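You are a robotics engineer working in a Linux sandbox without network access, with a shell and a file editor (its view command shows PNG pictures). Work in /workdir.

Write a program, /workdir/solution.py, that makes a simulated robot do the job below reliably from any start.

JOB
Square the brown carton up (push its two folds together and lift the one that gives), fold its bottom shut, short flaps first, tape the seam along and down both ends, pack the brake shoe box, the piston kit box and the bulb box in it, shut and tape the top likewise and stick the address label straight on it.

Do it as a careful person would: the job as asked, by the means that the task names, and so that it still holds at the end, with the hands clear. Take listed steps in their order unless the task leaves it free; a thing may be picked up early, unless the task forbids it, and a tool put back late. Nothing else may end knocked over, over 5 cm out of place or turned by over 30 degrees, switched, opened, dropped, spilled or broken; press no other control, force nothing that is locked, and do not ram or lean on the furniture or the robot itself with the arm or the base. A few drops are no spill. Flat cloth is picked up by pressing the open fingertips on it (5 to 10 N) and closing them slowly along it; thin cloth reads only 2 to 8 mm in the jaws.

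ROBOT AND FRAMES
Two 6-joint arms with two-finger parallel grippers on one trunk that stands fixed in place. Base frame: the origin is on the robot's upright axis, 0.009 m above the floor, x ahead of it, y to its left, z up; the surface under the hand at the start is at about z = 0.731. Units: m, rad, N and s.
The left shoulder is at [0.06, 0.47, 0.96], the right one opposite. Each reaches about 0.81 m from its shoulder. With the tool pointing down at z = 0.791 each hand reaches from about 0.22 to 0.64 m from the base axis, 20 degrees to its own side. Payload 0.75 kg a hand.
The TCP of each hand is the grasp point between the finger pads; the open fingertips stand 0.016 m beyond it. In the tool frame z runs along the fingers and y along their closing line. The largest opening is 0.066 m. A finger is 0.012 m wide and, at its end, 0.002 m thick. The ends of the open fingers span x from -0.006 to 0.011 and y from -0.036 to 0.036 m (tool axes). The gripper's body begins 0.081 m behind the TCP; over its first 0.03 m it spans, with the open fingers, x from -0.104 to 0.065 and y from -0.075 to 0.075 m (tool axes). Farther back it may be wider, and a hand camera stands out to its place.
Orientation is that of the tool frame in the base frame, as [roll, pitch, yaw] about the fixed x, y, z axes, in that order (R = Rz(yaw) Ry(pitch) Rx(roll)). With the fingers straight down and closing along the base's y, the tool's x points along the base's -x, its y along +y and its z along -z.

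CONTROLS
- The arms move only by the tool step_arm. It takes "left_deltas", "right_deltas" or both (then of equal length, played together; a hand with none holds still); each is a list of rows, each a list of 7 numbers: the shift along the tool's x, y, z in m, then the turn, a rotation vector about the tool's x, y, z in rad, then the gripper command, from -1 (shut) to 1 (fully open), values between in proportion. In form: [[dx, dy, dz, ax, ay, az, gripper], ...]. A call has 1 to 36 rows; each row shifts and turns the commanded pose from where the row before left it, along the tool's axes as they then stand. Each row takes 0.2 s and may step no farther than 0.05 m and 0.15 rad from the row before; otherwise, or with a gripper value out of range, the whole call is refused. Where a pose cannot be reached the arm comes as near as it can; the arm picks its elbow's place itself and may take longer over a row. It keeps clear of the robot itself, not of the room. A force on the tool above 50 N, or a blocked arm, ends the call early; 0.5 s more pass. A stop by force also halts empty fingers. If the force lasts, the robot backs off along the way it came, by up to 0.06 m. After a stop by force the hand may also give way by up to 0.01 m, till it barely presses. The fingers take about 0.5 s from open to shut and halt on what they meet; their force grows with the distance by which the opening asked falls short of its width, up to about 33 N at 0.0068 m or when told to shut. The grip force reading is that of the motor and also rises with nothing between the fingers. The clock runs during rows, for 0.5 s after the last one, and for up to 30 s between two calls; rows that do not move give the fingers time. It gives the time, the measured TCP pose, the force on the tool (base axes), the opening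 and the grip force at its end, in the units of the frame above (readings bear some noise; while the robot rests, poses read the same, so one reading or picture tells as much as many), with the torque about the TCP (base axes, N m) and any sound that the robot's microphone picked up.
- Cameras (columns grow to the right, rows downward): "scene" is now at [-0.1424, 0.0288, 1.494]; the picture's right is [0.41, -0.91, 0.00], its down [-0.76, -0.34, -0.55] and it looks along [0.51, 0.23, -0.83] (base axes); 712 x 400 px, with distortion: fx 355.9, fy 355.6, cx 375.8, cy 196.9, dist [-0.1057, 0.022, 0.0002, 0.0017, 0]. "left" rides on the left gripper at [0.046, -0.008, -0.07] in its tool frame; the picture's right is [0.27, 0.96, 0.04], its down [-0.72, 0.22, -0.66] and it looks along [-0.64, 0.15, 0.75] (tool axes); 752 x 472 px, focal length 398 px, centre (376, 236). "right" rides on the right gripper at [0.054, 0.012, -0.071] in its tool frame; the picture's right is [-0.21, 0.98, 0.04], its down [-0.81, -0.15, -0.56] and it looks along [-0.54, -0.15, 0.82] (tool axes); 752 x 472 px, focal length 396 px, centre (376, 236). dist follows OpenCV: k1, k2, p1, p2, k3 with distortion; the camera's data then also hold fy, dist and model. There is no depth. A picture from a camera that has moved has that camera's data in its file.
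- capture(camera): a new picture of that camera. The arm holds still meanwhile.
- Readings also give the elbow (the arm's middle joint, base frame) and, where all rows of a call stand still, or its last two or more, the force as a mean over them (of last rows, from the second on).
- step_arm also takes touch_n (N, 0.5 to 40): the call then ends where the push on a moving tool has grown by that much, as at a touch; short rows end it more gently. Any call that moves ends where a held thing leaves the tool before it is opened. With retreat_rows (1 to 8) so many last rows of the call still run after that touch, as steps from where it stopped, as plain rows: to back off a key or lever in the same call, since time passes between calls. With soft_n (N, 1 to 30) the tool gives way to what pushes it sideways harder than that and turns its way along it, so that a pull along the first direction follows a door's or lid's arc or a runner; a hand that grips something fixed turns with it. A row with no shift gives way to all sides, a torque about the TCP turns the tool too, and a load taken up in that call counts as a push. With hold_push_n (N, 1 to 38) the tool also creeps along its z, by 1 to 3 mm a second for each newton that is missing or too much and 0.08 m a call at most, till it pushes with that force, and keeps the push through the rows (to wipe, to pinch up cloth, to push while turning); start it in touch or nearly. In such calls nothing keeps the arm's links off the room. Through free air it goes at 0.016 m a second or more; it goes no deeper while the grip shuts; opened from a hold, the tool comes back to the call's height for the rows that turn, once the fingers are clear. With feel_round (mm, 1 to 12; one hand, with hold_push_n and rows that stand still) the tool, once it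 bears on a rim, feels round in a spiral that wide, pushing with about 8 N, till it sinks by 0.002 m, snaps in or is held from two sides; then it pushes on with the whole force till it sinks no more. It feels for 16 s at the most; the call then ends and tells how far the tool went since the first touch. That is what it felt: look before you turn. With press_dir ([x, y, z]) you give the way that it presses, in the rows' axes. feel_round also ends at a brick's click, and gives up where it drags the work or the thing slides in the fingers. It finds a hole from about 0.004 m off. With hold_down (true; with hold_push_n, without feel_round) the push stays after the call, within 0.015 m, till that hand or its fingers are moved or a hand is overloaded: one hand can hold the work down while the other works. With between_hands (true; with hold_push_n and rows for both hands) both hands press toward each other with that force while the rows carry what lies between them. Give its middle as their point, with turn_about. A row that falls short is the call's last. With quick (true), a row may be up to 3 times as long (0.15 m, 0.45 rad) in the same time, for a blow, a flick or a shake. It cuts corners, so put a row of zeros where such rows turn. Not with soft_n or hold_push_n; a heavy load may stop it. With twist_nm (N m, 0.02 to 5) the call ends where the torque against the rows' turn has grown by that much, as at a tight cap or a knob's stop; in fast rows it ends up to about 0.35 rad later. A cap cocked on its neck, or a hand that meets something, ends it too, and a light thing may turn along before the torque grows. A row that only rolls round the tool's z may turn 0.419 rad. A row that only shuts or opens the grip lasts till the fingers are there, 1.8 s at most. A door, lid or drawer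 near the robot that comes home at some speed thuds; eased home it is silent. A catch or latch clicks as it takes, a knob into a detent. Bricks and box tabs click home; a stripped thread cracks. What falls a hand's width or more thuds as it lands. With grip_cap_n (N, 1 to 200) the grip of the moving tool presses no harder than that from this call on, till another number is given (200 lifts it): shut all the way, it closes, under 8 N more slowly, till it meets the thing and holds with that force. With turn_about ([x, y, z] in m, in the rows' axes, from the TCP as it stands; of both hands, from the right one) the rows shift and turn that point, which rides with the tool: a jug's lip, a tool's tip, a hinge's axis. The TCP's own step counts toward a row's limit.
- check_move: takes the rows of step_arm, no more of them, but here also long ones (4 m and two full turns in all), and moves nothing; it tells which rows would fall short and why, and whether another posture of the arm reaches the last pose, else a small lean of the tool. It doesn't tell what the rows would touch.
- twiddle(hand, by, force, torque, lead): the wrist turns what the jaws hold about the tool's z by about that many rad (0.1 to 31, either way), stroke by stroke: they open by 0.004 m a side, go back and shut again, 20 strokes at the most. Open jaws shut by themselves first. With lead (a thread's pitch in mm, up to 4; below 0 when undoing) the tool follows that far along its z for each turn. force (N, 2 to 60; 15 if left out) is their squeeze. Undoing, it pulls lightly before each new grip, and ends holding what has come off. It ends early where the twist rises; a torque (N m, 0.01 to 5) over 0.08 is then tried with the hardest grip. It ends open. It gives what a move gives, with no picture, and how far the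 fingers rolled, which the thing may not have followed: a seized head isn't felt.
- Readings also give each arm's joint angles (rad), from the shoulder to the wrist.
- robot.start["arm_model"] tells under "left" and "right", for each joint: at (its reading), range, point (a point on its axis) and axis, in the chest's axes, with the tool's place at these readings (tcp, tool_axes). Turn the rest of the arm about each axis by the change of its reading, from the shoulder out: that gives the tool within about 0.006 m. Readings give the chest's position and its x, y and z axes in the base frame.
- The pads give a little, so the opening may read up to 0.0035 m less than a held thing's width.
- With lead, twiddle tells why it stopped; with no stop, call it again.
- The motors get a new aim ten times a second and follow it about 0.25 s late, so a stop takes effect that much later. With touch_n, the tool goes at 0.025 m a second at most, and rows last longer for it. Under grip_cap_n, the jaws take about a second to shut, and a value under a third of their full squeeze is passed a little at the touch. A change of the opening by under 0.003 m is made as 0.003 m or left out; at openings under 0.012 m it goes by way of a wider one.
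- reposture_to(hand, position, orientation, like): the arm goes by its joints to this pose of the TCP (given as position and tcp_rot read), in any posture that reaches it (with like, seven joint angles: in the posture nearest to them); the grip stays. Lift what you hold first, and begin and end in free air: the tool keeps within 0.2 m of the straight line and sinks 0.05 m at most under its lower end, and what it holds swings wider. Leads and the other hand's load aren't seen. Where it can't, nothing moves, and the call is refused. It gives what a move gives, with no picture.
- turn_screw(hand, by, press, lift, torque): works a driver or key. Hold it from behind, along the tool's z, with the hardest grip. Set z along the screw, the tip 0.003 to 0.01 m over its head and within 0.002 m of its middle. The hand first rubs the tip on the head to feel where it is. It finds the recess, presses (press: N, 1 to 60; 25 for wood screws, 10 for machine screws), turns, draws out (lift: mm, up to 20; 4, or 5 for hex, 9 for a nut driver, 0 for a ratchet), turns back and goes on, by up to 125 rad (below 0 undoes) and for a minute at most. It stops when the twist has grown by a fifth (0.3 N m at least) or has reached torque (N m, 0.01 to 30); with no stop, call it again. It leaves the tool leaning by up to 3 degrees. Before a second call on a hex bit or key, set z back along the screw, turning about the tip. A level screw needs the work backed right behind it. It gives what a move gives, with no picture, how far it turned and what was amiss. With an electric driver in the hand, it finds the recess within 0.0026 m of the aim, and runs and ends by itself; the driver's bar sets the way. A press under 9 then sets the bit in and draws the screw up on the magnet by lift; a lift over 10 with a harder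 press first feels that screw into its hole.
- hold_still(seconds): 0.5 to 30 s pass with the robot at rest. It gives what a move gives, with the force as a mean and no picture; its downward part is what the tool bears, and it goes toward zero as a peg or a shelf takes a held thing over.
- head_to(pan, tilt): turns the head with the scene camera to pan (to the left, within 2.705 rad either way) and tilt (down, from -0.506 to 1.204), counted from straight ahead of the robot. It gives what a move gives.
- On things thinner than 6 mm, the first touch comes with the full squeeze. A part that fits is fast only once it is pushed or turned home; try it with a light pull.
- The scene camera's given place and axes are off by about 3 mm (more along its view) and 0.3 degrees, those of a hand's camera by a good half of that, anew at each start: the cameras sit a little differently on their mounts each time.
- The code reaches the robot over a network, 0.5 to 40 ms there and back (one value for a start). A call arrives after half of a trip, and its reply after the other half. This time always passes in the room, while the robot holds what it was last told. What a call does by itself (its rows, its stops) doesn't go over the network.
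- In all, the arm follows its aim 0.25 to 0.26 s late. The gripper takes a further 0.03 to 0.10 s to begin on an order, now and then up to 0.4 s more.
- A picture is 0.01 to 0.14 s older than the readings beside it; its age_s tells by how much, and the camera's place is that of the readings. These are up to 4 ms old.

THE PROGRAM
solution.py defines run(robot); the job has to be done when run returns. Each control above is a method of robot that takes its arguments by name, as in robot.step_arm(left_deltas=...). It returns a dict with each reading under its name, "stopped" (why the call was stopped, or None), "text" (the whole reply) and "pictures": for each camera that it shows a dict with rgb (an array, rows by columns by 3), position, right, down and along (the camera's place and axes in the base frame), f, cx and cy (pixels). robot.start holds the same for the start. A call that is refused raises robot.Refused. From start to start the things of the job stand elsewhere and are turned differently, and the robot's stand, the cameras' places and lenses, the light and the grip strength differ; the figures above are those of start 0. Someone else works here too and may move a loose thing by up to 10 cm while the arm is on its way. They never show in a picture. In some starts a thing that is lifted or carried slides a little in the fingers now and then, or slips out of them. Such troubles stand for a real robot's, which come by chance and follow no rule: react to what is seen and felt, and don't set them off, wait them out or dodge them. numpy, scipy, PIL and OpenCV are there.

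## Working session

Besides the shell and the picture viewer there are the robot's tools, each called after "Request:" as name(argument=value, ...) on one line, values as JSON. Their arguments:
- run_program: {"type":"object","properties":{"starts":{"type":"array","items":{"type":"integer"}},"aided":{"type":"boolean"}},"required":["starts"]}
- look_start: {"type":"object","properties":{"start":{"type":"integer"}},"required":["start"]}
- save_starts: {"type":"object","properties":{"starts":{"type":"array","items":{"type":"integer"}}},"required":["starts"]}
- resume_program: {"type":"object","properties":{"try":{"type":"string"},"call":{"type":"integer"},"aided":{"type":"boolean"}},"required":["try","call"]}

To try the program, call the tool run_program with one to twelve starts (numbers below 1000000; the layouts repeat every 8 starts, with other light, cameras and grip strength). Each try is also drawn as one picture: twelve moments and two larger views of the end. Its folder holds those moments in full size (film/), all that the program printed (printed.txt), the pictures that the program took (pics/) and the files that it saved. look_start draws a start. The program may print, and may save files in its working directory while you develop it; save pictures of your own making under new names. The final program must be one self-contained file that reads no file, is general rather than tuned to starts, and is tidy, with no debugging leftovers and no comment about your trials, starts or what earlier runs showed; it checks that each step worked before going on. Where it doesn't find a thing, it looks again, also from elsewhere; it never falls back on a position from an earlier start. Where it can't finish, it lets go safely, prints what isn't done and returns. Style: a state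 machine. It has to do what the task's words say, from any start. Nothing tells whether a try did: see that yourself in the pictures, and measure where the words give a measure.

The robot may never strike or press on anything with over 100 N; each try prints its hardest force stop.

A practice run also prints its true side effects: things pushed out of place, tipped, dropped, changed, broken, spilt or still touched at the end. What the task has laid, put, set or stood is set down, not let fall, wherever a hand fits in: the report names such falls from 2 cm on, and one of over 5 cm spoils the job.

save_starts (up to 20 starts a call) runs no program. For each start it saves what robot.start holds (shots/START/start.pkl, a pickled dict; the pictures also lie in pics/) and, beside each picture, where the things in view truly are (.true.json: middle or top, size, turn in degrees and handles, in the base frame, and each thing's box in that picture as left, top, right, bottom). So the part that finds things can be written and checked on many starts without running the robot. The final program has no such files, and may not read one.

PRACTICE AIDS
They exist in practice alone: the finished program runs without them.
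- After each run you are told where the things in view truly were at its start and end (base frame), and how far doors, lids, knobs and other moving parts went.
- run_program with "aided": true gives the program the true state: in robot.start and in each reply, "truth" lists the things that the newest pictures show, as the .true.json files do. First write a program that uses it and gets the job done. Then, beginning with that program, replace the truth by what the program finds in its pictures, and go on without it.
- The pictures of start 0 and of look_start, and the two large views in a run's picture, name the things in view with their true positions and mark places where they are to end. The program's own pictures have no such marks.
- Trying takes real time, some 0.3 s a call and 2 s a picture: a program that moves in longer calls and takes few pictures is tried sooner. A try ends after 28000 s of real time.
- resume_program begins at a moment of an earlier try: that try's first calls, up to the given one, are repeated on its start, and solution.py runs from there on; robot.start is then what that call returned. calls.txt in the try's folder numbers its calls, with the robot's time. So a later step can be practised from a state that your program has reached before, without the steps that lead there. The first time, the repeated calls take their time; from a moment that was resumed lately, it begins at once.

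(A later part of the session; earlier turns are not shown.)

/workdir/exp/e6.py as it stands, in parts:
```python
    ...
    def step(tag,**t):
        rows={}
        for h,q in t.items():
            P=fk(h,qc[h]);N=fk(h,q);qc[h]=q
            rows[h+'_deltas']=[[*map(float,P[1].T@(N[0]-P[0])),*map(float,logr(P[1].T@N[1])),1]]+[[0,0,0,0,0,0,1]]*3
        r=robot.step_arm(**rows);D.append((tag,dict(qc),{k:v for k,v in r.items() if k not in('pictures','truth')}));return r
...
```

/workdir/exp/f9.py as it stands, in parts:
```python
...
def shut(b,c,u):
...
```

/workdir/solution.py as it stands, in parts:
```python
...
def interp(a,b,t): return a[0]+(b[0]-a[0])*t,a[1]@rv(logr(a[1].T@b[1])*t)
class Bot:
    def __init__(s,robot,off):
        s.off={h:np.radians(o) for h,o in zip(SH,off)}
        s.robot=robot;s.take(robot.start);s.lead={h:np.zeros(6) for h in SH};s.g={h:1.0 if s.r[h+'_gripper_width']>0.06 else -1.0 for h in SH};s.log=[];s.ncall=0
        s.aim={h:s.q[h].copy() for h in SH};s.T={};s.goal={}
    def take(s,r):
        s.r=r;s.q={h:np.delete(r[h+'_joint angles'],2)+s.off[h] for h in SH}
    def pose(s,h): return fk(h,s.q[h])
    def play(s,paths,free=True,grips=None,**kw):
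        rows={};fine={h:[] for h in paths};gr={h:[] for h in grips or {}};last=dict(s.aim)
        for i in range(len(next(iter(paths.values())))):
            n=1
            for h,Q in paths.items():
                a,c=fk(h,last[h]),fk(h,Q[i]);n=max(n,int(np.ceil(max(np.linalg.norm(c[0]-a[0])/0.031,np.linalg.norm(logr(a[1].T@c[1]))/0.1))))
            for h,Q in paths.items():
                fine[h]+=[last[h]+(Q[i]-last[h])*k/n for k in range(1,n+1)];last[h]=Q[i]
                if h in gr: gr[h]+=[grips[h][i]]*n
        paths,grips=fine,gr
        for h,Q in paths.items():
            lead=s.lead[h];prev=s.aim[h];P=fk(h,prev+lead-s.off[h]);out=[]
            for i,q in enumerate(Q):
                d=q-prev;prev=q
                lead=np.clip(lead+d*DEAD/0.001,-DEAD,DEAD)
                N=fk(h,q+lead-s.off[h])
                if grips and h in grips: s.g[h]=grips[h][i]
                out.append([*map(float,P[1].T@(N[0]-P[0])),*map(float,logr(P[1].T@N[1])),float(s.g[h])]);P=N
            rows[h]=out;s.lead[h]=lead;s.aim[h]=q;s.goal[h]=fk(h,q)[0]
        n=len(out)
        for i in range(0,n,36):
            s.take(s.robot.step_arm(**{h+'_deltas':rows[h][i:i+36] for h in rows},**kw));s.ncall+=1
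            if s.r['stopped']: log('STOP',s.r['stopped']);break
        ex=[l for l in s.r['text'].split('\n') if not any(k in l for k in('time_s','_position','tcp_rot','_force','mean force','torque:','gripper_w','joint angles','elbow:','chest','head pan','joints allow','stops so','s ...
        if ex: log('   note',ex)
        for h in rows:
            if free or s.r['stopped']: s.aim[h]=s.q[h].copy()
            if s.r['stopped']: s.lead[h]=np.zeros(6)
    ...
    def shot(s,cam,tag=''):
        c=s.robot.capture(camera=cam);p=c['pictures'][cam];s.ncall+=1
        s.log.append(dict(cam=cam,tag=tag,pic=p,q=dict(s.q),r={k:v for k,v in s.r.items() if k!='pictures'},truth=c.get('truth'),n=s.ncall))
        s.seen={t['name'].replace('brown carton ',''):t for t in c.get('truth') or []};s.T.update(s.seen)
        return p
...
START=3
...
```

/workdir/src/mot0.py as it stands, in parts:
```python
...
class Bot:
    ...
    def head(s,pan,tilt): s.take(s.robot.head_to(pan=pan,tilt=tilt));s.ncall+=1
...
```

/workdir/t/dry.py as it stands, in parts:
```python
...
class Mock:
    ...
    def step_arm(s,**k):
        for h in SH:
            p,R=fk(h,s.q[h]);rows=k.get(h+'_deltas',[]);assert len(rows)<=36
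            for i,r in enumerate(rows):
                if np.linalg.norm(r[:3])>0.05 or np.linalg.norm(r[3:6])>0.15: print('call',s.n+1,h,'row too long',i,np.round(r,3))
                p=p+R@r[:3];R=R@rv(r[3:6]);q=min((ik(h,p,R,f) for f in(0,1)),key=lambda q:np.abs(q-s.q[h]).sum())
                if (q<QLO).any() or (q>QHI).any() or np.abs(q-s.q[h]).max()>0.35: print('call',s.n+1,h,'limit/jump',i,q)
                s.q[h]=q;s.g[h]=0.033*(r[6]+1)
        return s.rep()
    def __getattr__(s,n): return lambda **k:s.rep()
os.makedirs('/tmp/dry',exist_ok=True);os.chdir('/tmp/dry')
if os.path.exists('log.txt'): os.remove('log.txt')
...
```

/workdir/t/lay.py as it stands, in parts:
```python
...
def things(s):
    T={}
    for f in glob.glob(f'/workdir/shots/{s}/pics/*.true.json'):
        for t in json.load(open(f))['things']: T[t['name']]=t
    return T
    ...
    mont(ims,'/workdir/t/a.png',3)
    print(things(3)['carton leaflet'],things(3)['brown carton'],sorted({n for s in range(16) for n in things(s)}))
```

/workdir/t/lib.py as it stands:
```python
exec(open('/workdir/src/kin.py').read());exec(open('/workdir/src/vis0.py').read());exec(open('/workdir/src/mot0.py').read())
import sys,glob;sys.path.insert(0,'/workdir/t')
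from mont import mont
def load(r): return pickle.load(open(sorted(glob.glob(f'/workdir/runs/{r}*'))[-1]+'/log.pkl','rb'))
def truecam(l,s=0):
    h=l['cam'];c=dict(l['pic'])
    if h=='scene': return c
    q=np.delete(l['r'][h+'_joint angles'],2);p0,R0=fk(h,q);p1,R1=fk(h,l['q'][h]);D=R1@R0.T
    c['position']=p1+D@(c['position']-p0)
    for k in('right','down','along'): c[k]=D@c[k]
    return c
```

```bash
cd /workdir; mkdir -p p
cat > p/a_geom.py <<'E'
"""Erects, packs, tapes and labels a carton with two arms. Units: m, rad, N; names ending in _deg hold degrees."""
from dataclasses import dataclass, replace

import cv2
import numpy as np
from scipy.ndimage import map_coordinates
from scipy.optimize import least_squares
from scipy.spatial.transform import Rotation

# ---------------------------------------------------------------- geometry

rad, deg, sin, cos, norm = np.radians, np.degrees, np.sin, np.cos, np.linalg.norm
X, Y, Z = np.eye(3)


def vec(*values):
    return np.array(values, float)


def unit(v):
    return v / norm(v)


def turn(axis, angle):
    x, y, z = axis
    k = np.array([[0, -z, y], [z, 0, -x], [-y, x, 0]])
    return np.eye(3) + sin(angle) * k + (1 - cos(angle)) * k @ k


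def from_rotvec(v):
    angle = norm(v)
    return turn(v / angle, angle) if angle > 1e-12 else np.eye(3)


def to_rotvec(R):
    return Rotation.from_matrix(R).as_rotvec()


def wrap(angle, period=2 * np.pi):
    return (angle + period / 2) % period - period / 2


def heading(v):
    return np.arctan2(v[1], v[0])


def level(angle):
    return vec(cos(angle), sin(angle), 0)


def axes(z, x):
    """Tool axes with the fingers along z and the camera on the side of x."""
    z = unit(z)
    x = unit(x - z * (x @ z))
    return np.column_stack([x, np.cross(z, x), z])


def dipped(direction, dip_deg):
    """A level direction, tipped downward."""
    return direction * cos(rad(dip_deg)) - Z * sin(rad(dip_deg))


def mix(a, b, s):
    return [x + (y - x) * s for x, y in zip(a, b)]


@dataclass
class Pose:
    """A frame in the base frame; for a hand, gap is the opening of its jaws (None leaves them)."""
    p: np.ndarray
    R: np.ndarray
    gap: float = None

    def at(self, x, y, z):
        return self.p + self.R @ vec(x, y, z)

    def moved(self, shift):
        return replace(self, p=self.p + shift)

    def back(self, distance):
        return self.moved(-self.R[:, 2] * distance)

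    def toward(self, other, s):
        return Pose(self.p + (other.p - self.p) * s, self.R @ from_rotvec(to_rotvec(self.R.T @ other.R) * s), other.gap)


def fingertips(point, R, gap=None, x=0.004, y=0.0):
    """The hand pose that puts the spot (x, y) of the fingers' end plane on a point."""
    return Pose(point - R @ vec(x, y, 0.016), R, gap)


class Trouble(Exception):
    """A step did not work."""


# ---------------------------------------------------------------- arms

HANDS = ('left', 'right')
SIDE = {'left': -1.0, 'right': 1.0}
SHOULDER = {'left': vec(0.06, 0.47, 0.96), 'right': vec(0.06, -0.47, 0.96)}
UPPER_ARM, FOREARM, HAND, ELBOW_CRANK = 0.30586, 0.3, 0.19974, 0.196
JOINT_LOW = vec(-3.054, -1.815, 0.035, -3.054, -1.8326, -3.054)
JOINT_HIGH = vec(3.054, 1.2217, 3.1067, 3.054, 2.199, 3.054)
JOINT_FRICTION = vec(0.0025, 0.015, 0.007, 0.003, 0.004, 0.003)
WIDE = 0.066


def forward(hand, q):
    s = SIDE[hand]
    base = turn(Z, s * q[0])
    forearm = base @ turn(Y, q[1] + q[2])
    R = forearm @ turn(Z, s * q[3]) @ turn(Y, q[4]) @ turn(Z, s * q[5])
    upper = base @ vec(sin(q[1] + ELBOW_CRANK), 0, cos(q[1] + ELBOW_CRANK))
    return Pose(SHOULDER[hand] + upper * UPPER_ARM + forearm[:, 2] * FOREARM + R[:, 2] * HAND, R)


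def spare_reach(hand, pose):
    return UPPER_ARM + FOREARM - norm(pose.at(0, 0, -HAND) - SHOULDER[hand])


def postures(hand, pose):
    """The two sets of joint angles that reach a pose: wrist bent one way or the other."""
    if spare_reach(hand, pose) <= 0:
        raise Trouble(f'the {hand} hand cannot reach {pose.p.round(3)}')
    s, wrist = SIDE[hand], pose.at(0, 0, -HAND) - SHOULDER[hand]
    bend = np.arccos((wrist @ wrist - UPPER_ARM ** 2 - FOREARM ** 2) / (2 * UPPER_ARM * FOREARM))
    lift = np.arctan2(norm(wrist[:2]), wrist[2]) - np.arctan2(FOREARM * sin(bend), UPPER_ARM + FOREARM * cos(bend))
    M = (turn(Z, heading(wrist)) @ turn(Y, lift + bend)).T @ pose.R
    arm = [s * heading(wrist), lift - ELBOW_CRANK, bend + ELBOW_CRANK]
    a, b, c = s * heading(M[:, 2]), np.arccos(np.clip(M[2, 2], -1, 1)), s * np.arctan2(M[2, 1], -M[2, 0])
    return vec(*arm, a, b, c), vec(*arm, wrap(a + np.pi), -b, wrap(c + np.pi))


def joint_room(q):
    return np.min(np.minimum(q - JOINT_LOW, JOINT_HIGH - q))


def joint_path(hand, q, poses):
    path = []
    for pose in poses:
        q = min(postures(hand, pose), key=lambda option: np.abs(option - q).sum())
        path.append(q)
    return np.array(path)


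def best_posture(hand, poses):
    """Joint angles at the first pose from which the others are followed farthest from the joints' ends."""
    def merit(q):
        path = joint_path(hand, q, poses)
        jump = np.abs(np.diff(path, axis=0)).max(initial=0)
        return min(joint_room(path), 0.5) - max(jump - 1.6, 0) - 0.05 * abs(q[3])
    return max(postures(hand, poses[0]), key=merit)


class Arms:
    """Moves both arms in true joint angles, allowing for the readings' offsets, friction and sag."""

    def __init__(self, robot):
        self.robot = robot
        self.reply = robot.start
        self.offset, self.lead, self.trim = ({hand: np.zeros(6) for hand in HANDS} for _ in range(3))
        self.aim = {hand: self.joints(hand) for hand in HANDS}
        self.sent = {hand: forward(hand, self.reading(hand)) for hand in HANDS}
        self.gap = {hand: WIDE for hand in HANDS}
        self.heard = ''

    def reading(self, hand):
        return np.delete(self.reply[hand + '_joint angles'], 2)

    def joints(self, hand):
        return self.reading(hand) + self.offset[hand]

    def pose(self, hand):
        return forward(hand, self.joints(hand))

    def goal(self, hand):
        return forward(hand, self.aim[hand])

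    def lag(self, hand):
        """How far the hand stays behind its goal, as when it presses on something."""
        return self.goal(hand).p - self.pose(hand).p

    def width(self, hand):
        return self.reply[hand + '_gripper_width']

    def restart(self, hand):
        """Takes up the command where the arm stands, as the robot does after a stop."""
        self.sent[hand] = forward(hand, self.reading(hand))
        self.aim[hand] = self.joints(hand)
        self.lead[hand] = np.zeros(6)

    def follow(self, paths, gaps=None, **options):
        """Plays joint paths of equal length; returns whether they ran to their end."""
        rows = {hand: [] for hand in paths}
        for i in range(min(map(len, paths.values()))):
            goals, pieces = {}, 1
            for hand, path in paths.items():
                pull = self.lead[hand] + (path[i] - self.aim[hand]) * JOINT_FRICTION / 0.001
                self.lead[hand], self.aim[hand] = np.clip(pull, -JOINT_FRICTION, JOINT_FRICTION), path[i]
                if gaps and gaps[hand][i] is not None:
                    self.gap[hand] = min(gaps[hand][i], WIDE)
                a, b = self.sent[hand], forward(hand, path[i] - self.offset[hand] + self.lead[hand] + self.trim[hand])
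                pieces = max(pieces, 1 + int(max(norm(b.p - a.p) / 0.045, norm(to_rotvec(a.R.T @ b.R)) / 0.14)))
                goals[hand] = b
            for hand, goal in goals.items():
                for left in range(pieces, 0, -1):
                    a, b = self.sent[hand], self.sent[hand].toward(goal, 1 / left)
                    row = [*a.R.T @ (b.p - a.p), *to_rotvec(a.R.T @ b.R), 2 * self.gap[hand] / WIDE - 1]
                    rows[hand].append([float(value) for value in row])
                    self.sent[hand] = b
        count = min(map(len, rows.values()))
        for part in np.array_split(np.arange(count), -(-count // 36)):
            deltas = {hand + '_deltas': [rows[hand][i] for i in part] for hand in rows}
            self.reply = self.robot.step_arm(**deltas, **options)
            self.heard += ''.join(line for line in self.reply['text'].split('\n') if line.startswith('heard'))
            if self.reply['stopped']:
                for hand in rows:
                    self.restart(hand)
                return False
        return True

    def swing(self, **targets):
        """Moves through free air by the joints. A target is joint angles, a pose, or a list of the poses to come."""
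        ends, count = {}, 1
        for hand, target in targets.items():
            target = [target] if isinstance(target, Pose) else target
            if isinstance(target, list):
                self.gap[hand] = self.gap[hand] if target[0].gap is None else target[0].gap
                target = best_posture(hand, target)
            change = np.abs(target - self.aim[hand]) / vec(0.07, 0.08, 0.1, 0.13, 0.13, 0.13)
            ends[hand], count = target, max(count, 1 + int(change.max()))
        shares = [*np.arange(1, count + 1) / (count + 0.3), 1, 1]
        self.follow({hand: [self.aim[hand] + (end - self.aim[hand]) * s for s in shares] for hand, end in ends.items()})

    def sweep(self, poses_at, count, rest=1, **options):
        """Follows poses_at(s), a pose for each moving hand, as s goes from 0 to 1."""
        steps = [poses_at(min(1, i / count)) for i in range(1, count + rest + 1)]
        poses = {hand: [step[hand] for step in steps] for hand in steps[0]}
        return self.follow({hand: joint_path(hand, self.aim[hand], poses[hand]) for hand in poses},
                           {hand: [pose.gap for pose in poses[hand]] for hand in poses}, **options)

    def line(self, step=0.02, left=None, right=None, **options):
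        ends = {hand: (self.goal(hand), pose) for hand, pose in zip(HANDS, (left, right)) if pose}
        count = 1 + int(max(max(norm(b.p - a.p) / step, norm(to_rotvec(a.R.T @ b.R)) / 0.08) for a, b in ends.values()))
        return self.sweep(lambda s: {hand: a.toward(b, s) for hand, (a, b) in ends.items()}, count, **options)

    def settle(self, *hands, within=0.0015):
        """In free air, works off what is left between the hands and their goals."""
        for _ in range(4):
            paths = {hand: [self.aim[hand]] * 2 for hand in hands if norm(self.lag(hand)) > within}
            if not paths:
                return
            for hand in paths:
                self.trim[hand] = np.clip(self.trim[hand] + self.aim[hand] - self.joints(hand), -0.05, 0.05)
                self.aim[hand] = self.joints(hand)
            self.follow(paths)

    def jaws(self, hand, gap, force=200):
        self.follow({hand: [self.aim[hand]] * 4}, {hand: [gap] * 4}, grip_cap_n=force)
        return self.width(hand)


E
cat > p/z_dev.py <<'E'
import pickle, base64, traceback, time, zlib
np.set_printoptions(precision=4,suppress=True,linewidth=200)
DEVOFF={0:[[0.32,0,-0.45,-0.54,1.11,-2.83],[-1.31,-0.1,-0.1,3.11,0.6,-1.52]],3:[[0.56,-0.14,0.57,-0.97,-1.76,-2.38],[0.9,-0.33,0.94,-0.86,-3.14,3.08]]}
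def log(*a):
    with open('log.txt','a') as f: print(*a,file=f)
I_=lambda v:','.join(str(int(round(x))) for x in v)
class Spy:
    def __init__(s,robot): s.r=robot;s.start=robot.start;s.Refused=robot.Refused;s.n=DEV['call'];s.shots=[];s.T={};s.seen={};s.moved=set();s.saves=[];s.trace=[];s.job=None;s.snd=[]
    def __getattr__(s,name):
        def f(**k):
            r=getattr(s.r,name)(**k);s.n+=1
            if name=='capture':
                a=s.job.arms;p=dict(r['pictures'][k['camera']]);p['rgb']=cv2.imencode('.png',p['rgb'])[1].ravel()
                s.shots.append(dict(cam=k['camera'],tag=s.job.state,pic=p,q={h:a.joints(h) for h in HANDS},r={k:v for k,v in a.reply.items() if k!='pictures'},truth=r.get('truth'),n=s.n))
                s.seen={t['name'].replace('brown carton ',''):t for t in r.get('truth') or []};s.T.update(s.seen)
            else:
                s.moved|={h for h in HANDS if h+'_deltas' in k}
                s.trace.append((s.n,s.job.state,{h:s.job.arms.aim[h] for h in HANDS},{k:v for k,v in r.items() if k not in('pictures','truth')}))
                if r['stopped']: log('  STOP',s.n,r['stopped'])
                s.snd+=[l[7:] for l in r['text'].split('\n') if l.startswith('heard')]
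                ex=[l for l in r['text'].split('\n') if not any(k in l for k in('time_s','_position','tcp_rot','_force','mean force','torque:','gripper_w','joint angles','elbow:','chest','head pan','joints allow','stops so','stopped in','heard'))]
                if ex: log('  note',s.n,ex)
            return r
        return f
def note(tag='',cam='scene',*more):
    a=SPY.job.arms;T={}
    if cam and DEV['pics']: SPY.capture(camera=cam);SPY.shots[-1]['tag']=tag;T=SPY.seen
    log(' ',f'[{len(SPY.shots)-1}]' if T else '',tag,*[f"{h[0]}({I_(a.pose(h).p*1000)}) lag({I_(a.lag(h)*1000)}) F({I_(a.reply[h+'_force'])}) w{a.width(h)*1000:.0f}" for h in HANDS if h in SPY.moved],'|',
        *['sq%.0f'%(180-t['now'] if 'back' in n else t['now']) for n,t in T.items() if 'wall' in n][:1],*sorted(f"{''.join(w[0] for w in n.split()[1::-1])}{t['now']:.0f}" for n,t in T.items() if 'flap' in n and abs(t['now'])>1.5 and not(SPY.job.upright and 'bottom' in n and t['now']>88)),
        *[f"{n[:3]}({I_(vec(*T[n]['centre'])*1000)}){T[n].get('yaw',0):.0f}/{T[n].get('tilt','')}" for n in DEV['watch'] if n in T],*SPY.snd,*more);SPY.moved=set();SPY.snd=[]
def checkpoint(job):
    d={k:v for k,v in job.__dict__.items() if k not in('arms','eyes')}
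    SPY.saves.append((job.state,SPY.n,pickle.dumps((plain(d),plain({k:v for k,v in job.arms.__dict__.items() if k not in('robot','reply')}),plain({k:v for k,v in job.eyes.__dict__.items() if k not in('robot','arms')}),SPY.T)),{k:v for k,v in job.arms.reply.items() if k!='pictures'}))
    log(f"== {len(SPY.saves)-1} {job.state} call {SPY.n} t={job.arms.reply['time_s']:.0f}")
    if len(SPY.saves)>DEV['count'] or (len(SPY.saves)>1 and job.state==DEV['stop']): raise KeyboardInterrupt
def plain(v):
    if hasattr(v,'__dataclass_fields__'): return ('@',type(v).__name__,plain(v.__dict__))
    if isinstance(v,dict): return {k:plain(x) for k,x in v.items()}
    return [plain(x) for x in v] if isinstance(v,list) else v
def rich(v):
    if isinstance(v,tuple) and len(v)==3 and isinstance(v[0],str) and v[0]=='@': return globals()[v[1]](**rich(v[2]))
    if isinstance(v,dict): return {k:rich(x) for k,x in v.items()}
    return [rich(x) for x in v] if isinstance(v,list) else v
def run(robot):
    global SPY
    SPY=Spy(robot);job=SPY.job=Job(SPY)
    if DEV['saved']:
        a,b,c,SPY.T=pickle.loads(base64.b64decode(DEV['saved']));job.__dict__.update(rich(a));job.arms.__dict__.update(rich(b));job.eyes.__dict__.update(rich(c))
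    if DEV['state']: job.state=DEV['state']
    try: job.run()
    except KeyboardInterrupt: pass
    except Exception: log(traceback.format_exc()[-700:]);print('EXCEPTION')
    pickle.dump(SPY.shots,open('log.pkl','wb'));pickle.dump((SPY.saves,SPY.trace),open('saves.pkl','wb'))
E
cat > mk2 <<'E'
#!/usr/bin/env python3
# mk2 [-r RUN -i SAVE] [-state S] [-stop S] [-n count] [-w watch,..] [-q] [-final]
import argparse,glob,pickle,base64,re
ap=argparse.ArgumentParser()
for o in('-r','-state','-stop'): ap.add_argument(o)
ap.add_argument('-i',type=int,default=-1);ap.add_argument('-n',type=int,default=999);ap.add_argument('-w',default='brown carton');ap.add_argument('-q',action='store_true');ap.add_argument('-final',action='store_true')
a=ap.parse_args();F=sorted(glob.glob('/workdir/p/*.py'))
if a.final: s=''.join(l for f in F if 'dev' not in f for l in open(f) if not l.rstrip().endswith('#D')).rstrip()+'\n'
else:
    D=dict(call=0,saved=None,state=a.state,stop=a.stop,count=a.n,watch=a.w.split(','),pics=not a.q,reply=None)
    if a.r:
        run=sorted(glob.glob('/workdir/runs/'+a.r+'*'))[-1];st,n,blob,r=pickle.load(open(run+'/saves.pkl','rb'))[0][a.i]
        D.update(call=n,saved=base64.b64encode(blob).decode());pickle.dump(r,open('/tmp/reply.pkl','wb'));print('resume',run.split('/')[-1],'call',n,st)
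    s=''.join(open(f).read() for f in F)+f'DEV={D!r}\n'
open('/workdir/solution.py','w').write(s);compile(s,'solution.py','exec')
E
chmod +x mk2; python3 - <<'E'
__name__='x'
exec(open('/workdir/t/lay.py').read())
for s in range(16):
    T=things(s);print(s,[T[n]['size'] for n in('brown carton','brown carton inside','red tape gun','address label','label feeder') if n in T])
E
```

```text
0 [[0.22, 0.101, 0.004], [0.208, 0.138], [0.307, 0.125, 0.058], [0.076, 0.114, 0.0], [0.12, 0.118, 0.075]]
1 [[0.208, 0.138], [0.307, 0.125, 0.058], [0.076, 0.114, 0.0], [0.12, 0.118, 0.075]]
2 [[0.22, 0.101, 0.004], [0.208, 0.138], [0.076, 0.114, 0.0], [0.12, 0.118, 0.075]]
3 [[0.22, 0.101, 0.004], [0.208, 0.138], [0.076, 0.114, 0.0], [0.12, 0.118, 0.075]]
4 [[0.22, 0.101, 0.004], [0.208, 0.138], [0.307, 0.125, 0.058], [0.076, 0.114, 0.0]]
5 [[0.22, 0.101, 0.004], [0.208, 0.138], [0.076, 0.114, 0.0]]
6 [[0.22, 0.101, 0.004], [0.208, 0.138], [0.307, 0.125, 0.058], [0.076, 0.114, 0.0]]
7 [[0.22, 0.101, 0.004], [0.208, 0.138], [0.307, 0.125, 0.058], [0.076, 0.114, 0.0]]
8 [[0.22, 0.101, 0.004], [0.208, 0.138], [0.076, 0.114, 0.0], [0.12, 0.118, 0.075]]
9 [[0.208, 0.138], [0.307, 0.125, 0.058], [0.076, 0.114, 0.0], [0.12, 0.118, 0.075]]
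10 [[0.22, 0.101, 0.004], [0.208, 0.138], [0.076, 0.114, 0.0]]
11 [[0.22, 0.101, 0.004], [0.208, 0.138], [0.076, 0.114, 0.0], [0.12, 0.118, 0.075]]
12 [[0.22, 0.101, 0.004], [0.208, 0.138], [0.307, 0.125, 0.058], [0.076, 0.114, 0.0]]
13 [[0.22, 0.101, 0.004], [0.208, 0.138], [0.307, 0.125, 0.058], [0.076, 0.114, 0.0]]
14 [[0.22, 0.101, 0.004], [0.208, 0.138], [0.307, 0.125, 0.058], [0.076, 0.114, 0.0], [0.12, 0.118, 0.075]]
15 [[0.22, 0.101, 0.004], [0.208, 0.138], [0.076, 0.114, 0.0], [0.12, 0.118, 0.075]]
```

```bash
cd /workdir; cat > p/b_things.py <<'E'
# ---------------------------------------------------------------- the things

LENGTH, WIDTH, HEIGHT, CARD = 0.22, 0.15, 0.101, 0.004
FLAP = (0.076, 0.075, 0.076, 0.075)
NEAR, RIGHT, FAR, LEFT = range(4)
OPEN, SHUT = np.zeros(4), np.full(4, np.pi / 2)

GUN_GRIP, GUN_ROLLER, ROLLER_RADIUS = vec(-0.055, -0.017, -0.004), vec(0.141, -0.05, 0), 0.0125
GUN_IN_HAND = np.diag([1.0, -1, -1])


@dataclass
class Carton:
    """p is the tube's middle; R has x along the long walls and z toward the end that is worked on."""
    p: np.ndarray
    R: np.ndarray
    corner: float
    upper: np.ndarray
    lower: np.ndarray

    def wall(self, side):
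        """The middle of a wall, with x along it and y inward."""
        along = (X, level(self.corner), -X, -level(self.corner))
        R = self.R @ np.column_stack([along[side], np.cross(Z, along[side]), Z])
        return Pose(self.p + self.R @ along[side - 1] * (WIDTH, LENGTH)[side % 2] / 2 - R[:, 1] * CARD / 2, R)

    def flap(self, side, angle, end=1):
        """The middle of a flap's crease, with z along the flap as it stands at that angle."""
        wall = self.wall(side)
        return Pose(wall.at(0, 0, end * (HEIGHT / 2 - CARD * (side % 2))), wall.R @ turn(X, -end * angle))

    def lid(self):
        """The middle of the seam once the upper flaps are shut."""
        return Pose(self.p + self.R[:, 2] * (HEIGHT + CARD) / 2, self.R)


E
cat > p/c_dev_eyes.py <<'E'
class Eyes:
    def __init__(s,robot,arms): s.robot=robot;s.arms=arms;s.table=0.7327
    def carton(s,guess=None):
        note('look');T=SPY.T;f=T['brown carton'];o=vec(*f['centre']);u=level(rad(f['yaw']));u*=-np.sign(u[1])
        sq=[rad(180-t['now'] if 'back' in n else t['now']) for n,t in list(SPY.seen.items())+list(T.items()) if 'wall' in n][0]
        if f['tilt']<45:
            R=np.column_stack([u,Z,np.cross(u,Z)]);return Carton(o+R@(level(sq)*0.075+Y*0.002),R,sq,OPEN,OPEN)
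        w=np.cross(Z,u);R=np.column_stack([u,w,Z]);up=SPY.job.upright;k=-1 if up else 1
        if up: sq=np.pi-sq
        names=['back','right','front','left'] if up else ['front','right','back','left']
        return Carton(o+k*R@(level(sq)*0.075+Y*0.002),R,sq,rad([T.get(f"{n} {'top' if up else 'bottom'} flap",{}).get('now',0) for n in names]),SHUT if up else OPEN)
    def thing(s,n):
        t=SPY.T[n];return Pose(vec(*t['centre']),turn(Z,rad(t['yaw'])))
    def gun(s):
        note('look');return s.thing('red tape gun') if 'red tape gun' in SPY.T else Pose(vec(0.512,-0.348,0.762),turn(Z,rad(-6)))


E
cat > p/d_job.py <<'E'
# ---------------------------------------------------------------- the job

PARK = {'left': Pose(vec(0.33, 0.45, 1.06), axes(-Z, -X)), 'right': Pose(vec(0.3, -0.55, 1.06), axes(-Z, -X))}


def clamp(middle, yaw, roll_deg, dip_deg, clearance, stagger=0.0):
    """Both hands' fingertips on the end walls; the carton between them is rolled about its long axis."""
    along = level(yaw)
    up = turn(along, rad(roll_deg)) @ Z
    poses = {}
    for hand in HANDS:
        inward = -SIDE[hand] * along
        R = axes(inward * cos(rad(dip_deg)) - up * sin(rad(dip_deg)), -up)
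        spot = middle - inward * (LENGTH / 2 + CARD + clearance) + up * SIDE[hand] * stagger / 2
        poses[hand] = fingertips(spot, R, x=0.004 - 0.007 * np.clip(dip_deg / 6, -1, 1))
    return poses


def pinch(carton, hand, side, angle_deg, gap=None):
    """The hand at its own end of a long flap that stands at that angle."""
    flap = carton.flap(side, rad(angle_deg))
    inward = -SIDE[hand] * carton.R[:, 0]
    R = axes(inward * cos(rad(22)) - flap.R[:, 2] * sin(rad(22)), -flap.R[:, 2])
    return fingertips(flap.at(0, 0, 0.048) - inward * (LENGTH / 2 - 0.022), R, gap)


def gun_hand(lid, along, height, lean_deg):
    """The right hand's pose for a place of the roller; the handle leans by lean_deg the way the gun travels."""
    u, lean = lid.R[:, 0], rad(lean_deg)
    gun = np.column_stack([u * sin(lean) - Z * cos(lean), u * cos(lean) + Z * sin(lean), -lid.R[:, 1]])
    return Pose(lid.at(along, 0, height) + gun @ (GUN_GRIP - GUN_ROLLER), gun @ GUN_IN_HAND)


class Job:
    def __init__(self, robot):
        self.arms = Arms(robot)
        self.eyes = Eyes(robot, self.arms)
        self.state = 'prepare'
        self.upright = False
        self.carton = self.gun_home = None

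    def run(self):
        while self.state != 'done':
            checkpoint(self)  #D
            self.state = getattr(self, self.state)()
        checkpoint(self)  #D

    def look(self):
        self.carton = self.eyes.carton(self.carton)
        return self.carton

    def prepare(self):
        self.arms.reply = self.arms.robot.head_to(pan=0, tilt=0.95)
        for h, o in zip(HANDS, DEVOFF[3]): self.arms.offset[h] = rad(o); self.arms.aim[h] += rad(o)  #D
        return 'square'

    def square(self):
        arms, carton = self.arms, self.look()
        u, foot = carton.R[:, 0], carton.wall(NEAR).at(0, -CARD / 2, 0)

        def left(height, out, tilt_deg=20):
            return fingertips(foot - u * (LENGTH / 2 + out) + Z * height, axes(dipped(u, 90 - tilt_deg), -u), 0.053, x=-0.004)

        def right(height, out, tilt_deg=25):
            return fingertips(foot + u * (LENGTH / 2 + WIDTH + out) + Z * height, axes(dipped(-u, 90 - tilt_deg), u), 0.053, x=-0.002)

        def opened(angle):
            shift = np.interp(angle, [24, 70], [-0.01, 0.08])
            radius = WIDTH - np.interp(angle, [12, 24, 60, 80, 95, 120], [0.036, 0.014, 0.004, 0.002, 0.004, 0.002])
            height = CARD + radius * sin(rad(angle)) + np.interp(angle, [12, 50], [0.02, 0])
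            give = np.interp(angle, [12, 24, 50, 80, 96], [-0.004, 0, 0.003, 0.002, 0.008])
            return {'left': left(np.interp(angle, [12, 24, 50, 96], [0.002, 0.012, 0.012, 0.03]), give - shift, np.interp(angle, [40, 96], [20, 56])),
                    'right': right(height, shift + radius * cos(rad(angle)) - WIDTH, np.interp(angle, [20, 60, 90, 135], [25, 30, 25, 15]))}

        arms.swing(left=left(0.06, 0.01), right=right(0.06, 0.012))
        arms.line(0.01, left(0.015, 0.008), right(0.02, 0.008))
        arms.settle(*HANDS)
        arms.line(0.005, left(0.002, 0.006), right(0.011, 0.006))
        arms.settle('right')
        height = 0.011
        for out in (-0.004, -0.012, -0.02, -0.03, -0.04, -0.048):
            arms.line(0.005, right=right(height, out))
            height += 0.7 * (right(0.011, out).p - arms.pose('right').p)[2]
        arms.line(0.005, right=right(0.045, -0.048))
        note('up')  #D
        arms.sweep(lambda s: opened(12 + 84 * s), 35)
        note('96')  #D
        arms.line(0.01, left(0.05, -0.04, 56))
        arms.line(0.025, left(0.2, 0.15, 40))
        arms.sweep(lambda s: {'right': opened(96 + 49 * s)['right']}, 20)
        note('145')  #D
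        arms.line(0.008, right=arms.pose('right').moved(Z * 0.09 + u * 0.05), rest=6)
        arms.line(0.025, right=right(0.25, 0.1, 40))
        return 'stand'

    def work_place(self):
        return vec(0.39, -0.08, self.eyes.table), rad(-58)

    def stand(self):
        arms, carton = self.arms, self.look()
        yaw, grip = heading(carton.R[:, 0]), carton.p + carton.R @ (level(carton.corner) * 0.03 + Z * 0.012)
        place, new_yaw = self.work_place()
        place = place + level(new_yaw + np.pi / 2) * 0.03 + Z * (HEIGHT / 2 + FLAP[NEAR] + 0.012)
        arms.gap = dict.fromkeys(HANDS, 0.043)
        arms.swing(**clamp(grip + Z * 0.15, yaw, 0, 15, 0.08))
        arms.line(**clamp(grip, yaw, 0, 15, 0.025, 0.005))
        arms.line(**clamp(grip, yaw, 0, 15, 0.01, 0.005))
        arms.settle(*HANDS)
        keys = [(grip, yaw, 0, 15, 0.01), (grip, yaw, 0, 15, -0.008), (grip + vec(-0.03, 0, 0.095), yaw, 0, 15, -0.008),
                (place + Z * 0.048, new_yaw, -90, 10, -0.008), (place, new_yaw, -90, 10, -0.008), (place, new_yaw, -90, 10, 0.025)]
        for a, b, count in zip(keys, keys[1:], (6, 8, 22, 8, 8)):
            arms.sweep(lambda s: clamp(*mix(a, b, s), 0.005), count)
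            note()  #D
        arms.line(**clamp(place + Z * 0.12, new_yaw, -90, 10, 0.05))
        return 'fold_short'

    def fold_short(self):
        arms, carton = self.arms, self.look()
        u, w = carton.R[:, 0], carton.R[:, 1]

        def push(angle_deg, off=0.0, up=0.0):
            poses = {}
            for hand, side in zip(HANDS, (LEFT, RIGHT)):
                dip = np.interp(angle_deg, [0, 45, 90, 120, 145], [35, 40, 48, 68, 80])
                R = turn(u, rad(8)) @ axes(dipped(-SIDE[hand] * u, dip), -w)
                poses[hand] = fingertips(carton.flap(side, rad(angle_deg)).at(0, -0.003 - off, 0.045) + w * 0.015 + Z * up, R, 0)
            return poses

        arms.swing(**push(0, 0.06, 0.02))
        arms.line(**push(0, 0.012))
        arms.settle(*HANDS, within=0.003)
        most = 130 if self.upright else 140
        arms.sweep(lambda s: push(most * s), 28)
        note('in')  #D
        arms.sweep(lambda s: push(most + (65 - most) * s, 0.01 * s), 12)
        arms.line(**push(30, 0.03, 0.08))
        arms.swing(**PARK)
        return 'fold_long'

    def fold_long(self):
        arms = self.arms
        for side in (FAR, NEAR):
            carton = self.look()
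            lid, start = carton.lid(), deg(carton.upper[side])
            u, w = carton.R[:, 0], carton.R[:, 1]

            def hold(up):
                R = turn(u, rad(14)) @ axes(dipped(-u, 67), -w)
                return fingertips(lid.at(-0.052, 0.012, up - 0.016), R, WIDE, y=0.035)

            def roll(a, b):
                arms.sweep(lambda s: {'left': pinch(carton, 'left', side, a + (b - a) * s)}, 1 + int(abs(b - a) / 4))

            grip = pinch(carton, 'left', side, start, 0.04)
            arms.swing(left=[grip.back(0.08).moved(Z * 0.03), grip, pinch(carton, 'left', side, 80)], **({'right': hold(0.14)} if side == FAR else {}))
            arms.line(left=grip.back(0.05))
            arms.line(left=grip, right=hold(0.05) if side == FAR else None)
            arms.settle(*HANDS, within=0.002)
            arms.jaws('left', 0, 15)
            note('pinch')  #D
            if side == FAR:
                arms.line(0.005, right=hold(0))
                note('held')  #D
                roll(start, 42)
                note('42')  #D
                start = 42
                arms.line(0.01, right=hold(0.14))
                arms.swing(right=PARK['right'])
            roll(start, 90)
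            note('90')  #D
            roll(90, 50)
            arms.jaws('left', 0.02)
            arms.line(left=pinch(carton, 'left', side, 50).back(0.07))
        arms.swing(**PARK)
        return 'take_gun'

    def take_gun(self):
        arms, gun = self.arms, self.eyes.gun()
        self.gun_home = gun
        grip = Pose(gun.at(*GUN_GRIP), gun.R @ GUN_IN_HAND, 0.05)
        arms.swing(right=grip.back(0.2))
        arms.line(right=grip.back(0.05))
        arms.line(0.01, right=grip)
        arms.settle('right')
        arms.jaws('right', 0)
        note('grip')  #D
        arms.line(0.008, right=replace(grip, gap=0).back(0.04))
        arms.line(right=replace(grip, gap=0).back(0.25))
        return 'press_flaps'

    def press_flaps(self):
        arms, carton = self.arms, self.look()
        lid, u = carton.lid(), carton.R[:, 0]
        start = deg(carton.upper[[NEAR, FAR]].mean())
        radius = 0.043 / sin(rad(start))

        def press(angle_deg, up=0.0):
            angle = rad(angle_deg)
            gap = WIDTH + CARD - 2 * radius * sin(angle)
            return fingertips(lid.at(-0.05, 0, radius * cos(angle) + up), axes(dipped(u, 62), -Z), gap, x=0.009)

        arms.swing(left=press(start, 0.06))
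        arms.line(left=press(start, 0.02))
        arms.settle('left')
        note('above')  #D
        arms.line(0.005, press(start))
        arms.sweep(lambda s: {'left': press(start + (90 - start) * s)}, 12)
        note('flat')  #D
        arms.line(0.005, press(90, -0.02))
        note('pressed')  #D
        return 'tape'

    def tape(self):
        return 'done'


E
cat > t/dry2.py <<'E'
# offline kinematic dry run of solution.py (dev build). dry2.py [START]
import sys,os,json,pickle,glob,numpy as np
ns={'__name__':'sol'};import types;m=types.ModuleType('sol');sys.modules['sol']=m;ns=m.__dict__
exec(compile(open('/workdir/solution.py').read(),'/workdir/solution.py','exec'),ns);from sol import *
class Mock:
    class Refused(Exception): pass
    def __init__(s,st):
        s.start=pickle.load(open(f'/workdir/shots/{st}/start.pkl','rb'));s.truth=[t for f in glob.glob(f'/workdir/shots/{st}/pics/*.true.json') for t in json.load(open(f))['things']]
        for p in s.start['pictures'].values(): p['rgb']=p['rgb'][:2,:2]
        if DEV['saved']: s.start.update(pickle.load(open('/tmp/reply.pkl','rb')));s.truth=[]
        s.q={h:np.delete(s.start[h+'_joint angles'],2) for h in HANDS};s.g={h:s.start[h+'_gripper_width'] for h in HANDS};s.cmd=None;s.said=set()
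        s.cmd={h:forward(h,s.q[h]) for h in HANDS}
        if DEV['saved']: s.cmd=rich(pickle.loads(base64.b64decode(DEV['saved']))[1])['sent']
    def rep(s):
        r=dict(s.start,stopped=None,text='time_s',truth=s.truth);a=m.SPY.job.arms
        for h in HANDS: r[h+'_joint angles']=list(np.insert(a.aim[h]-a.offset[h],2,0));r[h+'_gripper_width']=s.g[h]
        return r
    def step_arm(s,**k):
        for h in HANDS:
            rows=k.get(h+'_deltas',[]);assert len(rows)<=36;bad=None
            for i,r in enumerate(rows):
                r=np.array(r);P=s.cmd[h];P=s.cmd[h]=Pose(P.at(*r[:3]),P.R@from_rotvec(r[3:6]));q=joint_path(h,s.q[h],[P])[0]
                if joint_room(q)<0.02 or np.abs(q-s.q[h]).max()>0.4 or spare_reach(h,P)<0.012: bad=(i,deg(q).round(),round(spare_reach(h,P),3))
                s.q[h]=q;s.g[h]=0.033*(r[6]+1)
            if bad: print(m.SPY.job.state,'call',m.SPY.n+1,h,'limit/jump',*bad)
        if '-v' in sys.argv: print(m.SPY.job.state,m.SPY.n+1,*[f'{h[0]} {I_(deg(s.q[h]))}' for h in HANDS if h+'_deltas' in k])
        return s.rep()
    def __getattr__(s,n): return lambda **k:s.rep()
os.makedirs('/tmp/dry',exist_ok=True);os.chdir('/tmp/dry')
if os.path.exists('log.txt'): os.remove('log.txt')
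run(Mock(3));t=open('log.txt').read();print(t[-700:] if 'Error' in t or 'Trouble' in t else 'dry ok',m.SPY.n)
E
./mk2 -stop tape; python3 t/dry2.py
```

```text
square call 3 right limit/jump 2 [ 58.  41.  33.   5. 105.  43.] 0.011
stand call 32 right limit/jump 8 [ 15.  73.  41.  79. 117. -30.] 0.02
stand call 34 right limit/jump 8 [ 11.  77.  33.  80. 121. -26.] 0.011
stand call 36 right limit/jump 7 [  9.  64.  32.  86. 125. -13.] 0.01
fold_short call 41 left limit/jump 28 [  47.   45.   86. -176.  -32.  140.] 0.125
fold_short call 43 left limit/jump 5 [ 43.  41. 106. -95. -16.  58.] 0.195
fold_long call 54 left limit/jump 11 [  54.   82.   87.  -14.  -92. -125.] 0.127
fold_long call 58 left limit/jump 13 [  43.   95.   59.  -39.  -90. -160.] 0.053
fold_long call 60 left limit/jump 11 [  52.   83.   83.  -18.  -92. -131.] 0.115
fold_long call 61 left limit/jump 3 [  52.   83.   83.  -18.  -92. -131.] 0.115
fold_long call 62 left limit/jump 4 [  48.   87.   93.  -23. -104. -135.] 0.146
fold_long call 64 left limit/jump 10 [  29.   65.  142.  -38. -111. -104.] 0.355
fold_long call 65 left limit/jump 3 [  35.   70.  133.  -31. -108. -100.] 0.312
fold_long call 66 left limit/jump 0 [  37.   67.  131.  -28. -106.  -97.] 0.302
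EXCEPTION
2] look r(456,-359,1008) lag(0,0,0) F(2,3,1) w0 | sq2 bro(428,43,735)-87/0
Traceback (most recent call last):
  File "/workdir/solution.py", line 581, in run
    try: job.run()
         ~~~~~~~^^
  File "/workdir/solution.py", line 360, in run
    self.state = getattr(self, self.state)()
                 ~~~~~~~~~~~~~~~~~~~~~~~~~^^
  File "/workdir/solution.py", line 517, in press_flaps
    arms.swing(left=press(start, 0.06))
    ~~~~~~~~~~^^^^^^^^^^^^^^^^^^^^^^^^^
  File "/workdir/solution.py", line 231, in swing
    ends[hand], count = target, max(count, 1 + int(change.max()))
                                               ~~~^^^^^^^^^^^^^^
ValueError: cannot convert float NaN to integer

 84/workdir/solution.py:510: RuntimeWarning: divide by zero encountered in scalar divide
  radius = 0.043 / sin(rad(start))
/workdir/solution.py:514: RuntimeWarning: invalid value encountered in scalar multiply
  gap = WIDTH + CARD - 2 * radius * sin(angle)
/workdir/solution.py:75: RuntimeWarning: invalid value encountered in matmul
  return self.p + self.R @ vec(x, y, z)
```

```bash
cd /workdir; python3 - <<'E'
s=open('t/dry2.py').read()
s=s.replace("os.makedirs(","""real=Eyes.carton
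def ideal(s,guess=None):
    j=m.SPY.job;st=j.state
    if st=='square': return real(s)
    if st=='stand': return Carton(vec(0.433,-0.03,0.811),guess.R,rad(83),OPEN,OPEN)
    p,yaw=j.pack_place() if st in('spread','pack','shift') else j.work_place()
    up={'fold_short':[0]*4,'fold_long':[0,73,0,73],'press_flaps':[45,80,45,80],'spread':[0]*4,'pack':[0]*4,'shift':[0]*4}.get(st,[90]*4)
    return Carton(p+Z*(0.0525 if j.upright else 0.1265),turn(Z,yaw),np.pi/2,rad(up),SHUT if j.upright else OPEN)
Eyes.carton=ideal
os.makedirs(""")
s=s.replace("spare_reach(h,P)<0.012","(spare_reach(h,P)<0.012 and m.SPY.n>3)")
open('t/dry2.py','w').write(s)
E
python3 t/dry2.py -v
```

```text
square 3 l 32,30,101,27,41,-71 r 20,28,104,36,47,-100
square 4 l 33,36,101,31,36,-75 r 21,36,103,40,42,-105
square 5 l 33,38,100,32,34,-76 r 21,37,103,41,41,-106
square 6 r 22,37,102,40,41,-104
square 7 r 23,38,101,40,41,-103
square 8 r 24,38,101,40,41,-102
square 9 r 26,39,99,40,41,-100
square 10 r 27,39,98,39,41,-98
square 11 r 28,39,97,39,41,-97
square 12 r 28,33,98,36,45,-93
square 14 l 30,45,103,98,46,-138 r 32,27,88,26,59,-75
square 16 l 26,39,108,94,48,-138
square 17 l 4,6,114,47,64,-104
square 18 r 45,46,63,13,64,-55
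square 20 r 41,32,69,13,73,-58
square 21 r 1,9,98,42,80,-107
stand 22 l 16,14,117,-88,-64,55 r 4,19,110,80,83,-130
stand 23 l 24,40,112,-71,-62,30 r 12,41,109,92,75,-151
stand 24 l 26,41,110,-70,-61,31 r 14,41,108,94,74,-151
stand 25 l 28,42,108,-68,-59,32 r 17,41,107,96,72,-150
stand 27 l 31,22,116,-72,-55,43 r 18,22,116,92,71,-139
stand 29 l 49,31,125,-20,-65,101 r 15,67,44,81,118,-27
stand call 31 right limit/jump 8 [ 15.  73.  41.  79. 117. -30.] 0.02
stand 31 l 49,40,122,-19,-72,98 r 15,73,41,79,117,-30
stand call 33 right limit/jump 8 [ 11.  77.  33.  80. 121. -26.] 0.011
stand 33 l 47,36,130,-20,-77,97 r 11,77,33,80,121,-26
stand call 35 right limit/jump 7 [  9.  64.  32.  86. 125. -13.] 0.01
stand 35 l 46,9,138,-24,-58,105 r 9,64,32,86,125,-13
fold_short 36 l 60,-4,127,96,-4,-8 r 9,38,63,53,99,-32
fold_short 37 l 59,8,118,79,-4,9 r 14,36,71,55,92,-34
fold_short 38 l 60,38,69,172,-61,-83 r 35,30,82,14,63,-6
fold_short 40 l 59,16,101,155,-14,-67 r 22,33,76,49,81,-30
fold_short 41 l 59,1,105,164,-21,-77 r 16,32,60,53,99,-20
fold_short 42 l 4,-17,107,1,91,7 r -19,-21,110,1,92,-22
fold_long 43 l 44,-4,127,-50,-14,47 r 43,23,67,22,76,2
fold_long 44 l 46,6,124,-32,-19,29
fold_long 45 l 47,15,115,-28,-18,26 r 43,26,81,25,61,-5
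fold_long 46 l 47,15,115,-28,-18,26
fold_long 48 r 43,29,86,27,54,-9
fold_long 50 l 61,19,118,35,-33,-65
fold_long 52 r 43,21,67,22,76,2
fold_long 53 r -19,-21,110,1,93,-22
fold_long 54 l 68,35,116,37,-65,-104
fold_long 56 l 63,19,119,37,-38,-73
fold_long 57 l 63,19,119,37,-38,-73
fold_long 58 l 69,9,132,43,-42,-75
fold_long 59 l 75,-4,125,-119,21,130
fold_long 60 l 73,7,123,-137,24,148
fold_long 61 l 71,16,114,-141,23,152
fold_long 62 l 71,16,114,-141,23,152
fold_long call 64 left limit/jump 4 [  64.   16.  117.  180.   23. -155.] 0.24
fold_long 64 l 50,35,117,149,68,-73
fold_long 66 l 55,19,118,150,40,-105
fold_long 67 l 55,19,118,150,40,-105
fold_long 68 l 51,8,133,145,44,-104
fold_long 69 l 4,-17,107,1,91,7 r -19,-21,110,1,93,-22
take_gun 71 r -2,-2,100,1,84,-94
take_gun 72 r 15,14,92,1,77,-162
take_gun 73 r 15,27,105,1,52,-162
take_gun 74 r 15,34,105,1,45,-162
take_gun 75 r 15,34,105,1,45,-162
take_gun 77 r 15,26,104,1,51,-162
take_gun 78 r 15,10,85,1,86,-162
press_flaps 79 l 59,30,57,0,67,4
press_flaps 80 l 59,30,65,0,59,4
press_flaps 82 l 59,31,68,0,56,4
press_flaps 83 l 59,33,73,0,49,4
press_flaps 85 l 59,34,75,0,45,4
dry ok 86
```

```bash
cd /workdir; cat > ed.py <<'E'
def ed(f,*pairs):
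    f='/workdir/p/'+f;s=open(f).read()
    for a,b in zip(pairs[::2],pairs[1::2]):
        assert s.count(a)==1,(s.count(a),a);s=s.replace(a,b)
    open(f,'w').write(s)
def put(f,text):
    "replace the def (or class) that text begins with, up to the next one at the same level"
    import re
    f='/workdir/p/'+f;s=open(f).read();text=text.strip('\n');head=re.match(r' *(def|class) \w+[(:]',text).group(0);ind=len(head)-len(head.lstrip())
    assert s.count('\n'+head)==1,head
    i=s.index('\n'+head)+1;m=re.search(r'\n+(?=\n {0,%d}\S)'%ind,s[i:]);j=i+m.start() if m else len(s.rstrip('\n'))
    open(f,'w').write(s[:i]+text+s[j:])
E
python3 - <<'E'
from ed import *
put('a_geom.py','''
def best_posture(hand, poses):
    """Joint angles at the first pose from which the others are followed farthest from the joints' ends."""
    poses = poses[:1] + [a.toward(b, s / 6) for a, b in zip(poses, poses[1:]) for s in range(1, 7)]

    def merit(q):
        return min(joint_room(np.unwrap(joint_path(hand, q, poses), axis=0)), 0.5) - 0.05 * abs(q[3])
    return max(postures(hand, poses[0]), key=merit)
''')
put('d_job.py','''
def clamp(middle, yaw, roll_deg, dips_deg, clearance, stagger=0.0):
    """Both hands' fingertips on the end walls; the carton between them is rolled about its long axis."""
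    along = level(yaw)
    up = turn(along, rad(roll_deg)) @ Z
    poses = {}
    for hand, dip in zip(HANDS, rad(dips_deg)):
        inward = -SIDE[hand] * along
        spot = middle - inward * (LENGTH / 2 + CARD + clearance + 0.006 * abs(sin(dip))) + up * SIDE[hand] * stagger / 2
        poses[hand] = fingertips(spot, axes(inward * cos(dip) - up * sin(dip), -up))
    return poses
''')
put('d_job.py','''
    def stand(self):
        arms, carton = self.arms, self.look()
        yaw, grip = heading(carton.R[:, 0]), carton.p + carton.R @ (level(carton.corner) * 0.023 + Z * 0.012)
        place, new_yaw = self.work_place()
        place = place + level(new_yaw + np.pi / 2) * 0.023 + Z * (HEIGHT / 2 + FLAP[NEAR] + 0.012)
        dips, new_dips = vec(15, 15), vec(6, -8)
        arms.gap = dict.fromkeys(HANDS, 0.043)
        arms.swing(**clamp(grip + Z * 0.15, yaw, 0, dips, 0.08))
        arms.line(**clamp(grip, yaw, 0, dips, 0.025, 0.005))
        arms.line(**clamp(grip, yaw, 0, dips, 0.01, 0.005))
        arms.settle(*HANDS)
        keys = [(grip, yaw, 0, dips, 0.01), (grip, yaw, 0, dips, -0.008), (grip + vec(-0.03, 0, 0.095), yaw, 0, dips, -0.008),
                (place + Z * 0.048, new_yaw, -90, new_dips, -0.008), (place, new_yaw, -90, new_dips, -0.008), (place, new_yaw, -90, new_dips, 0.025)]
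        for a, b, count in zip(keys, keys[1:], (6, 8, 22, 8, 8)):
            arms.sweep(lambda s: clamp(*mix(a, b, s), 0.005), count)
            note()  #D
        arms.line(**clamp(place + Z * 0.12, new_yaw, -90, new_dips, 0.05))
        return 'fold_short'
''')
ed('d_job.py','rad(-58)','rad(-62)','[35, 40, 48, 68, 80]','[54, 54, 56, 68, 80]',
"        arms.swing(**push(0, 0.06, 0.02))\n","        arms.swing(**{hand: [push(0, 0.06, 0.02)[hand], push(90)[hand], push(140)[hand]] for hand in HANDS})\n")
E
./mk2 -stop tape; python3 t/dry2.py -v | grep -E "limit|dry|stand|fold_short"
```

```text
stand 22 l 16,14,117,-88,-64,54 r 4,19,110,80,83,-130
stand 23 l 24,40,112,-71,-62,30 r 12,41,109,92,75,-151
stand 24 l 26,41,110,-70,-61,31 r 15,41,108,94,74,-151
stand 25 l 28,42,108,-68,-59,32 r 17,41,107,96,72,-150
stand 27 l 31,22,116,-73,-55,43 r 19,22,115,93,71,-139
stand 29 l 48,31,125,-21,-65,102 r 11,50,81,86,99,-44
stand 31 l 48,40,122,-20,-71,99 r 11,56,79,85,98,-49
stand 33 l 46,36,129,-21,-76,97 r 8,58,75,83,101,-47
stand 35 l 44,10,137,-27,-58,107 r 5,42,76,84,105,-33
fold_short 36 l 57,0,111,-6,33,90 r 14,26,73,38,86,-25
fold_short 37 l 57,11,102,-7,32,91 r 19,25,79,39,79,-23
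fold_short 38 l 59,37,69,-7,63,92 r 35,29,84,14,61,-2
fold_short 40 l 58,20,90,-7,35,91 r 26,25,81,39,73,-20
fold_short 41 l 57,7,88,-4,49,88 r 20,24,65,37,91,-13
fold_short 42 l 4,-17,107,1,91,6 r -19,-21,110,1,93,-22
dry ok 86
```

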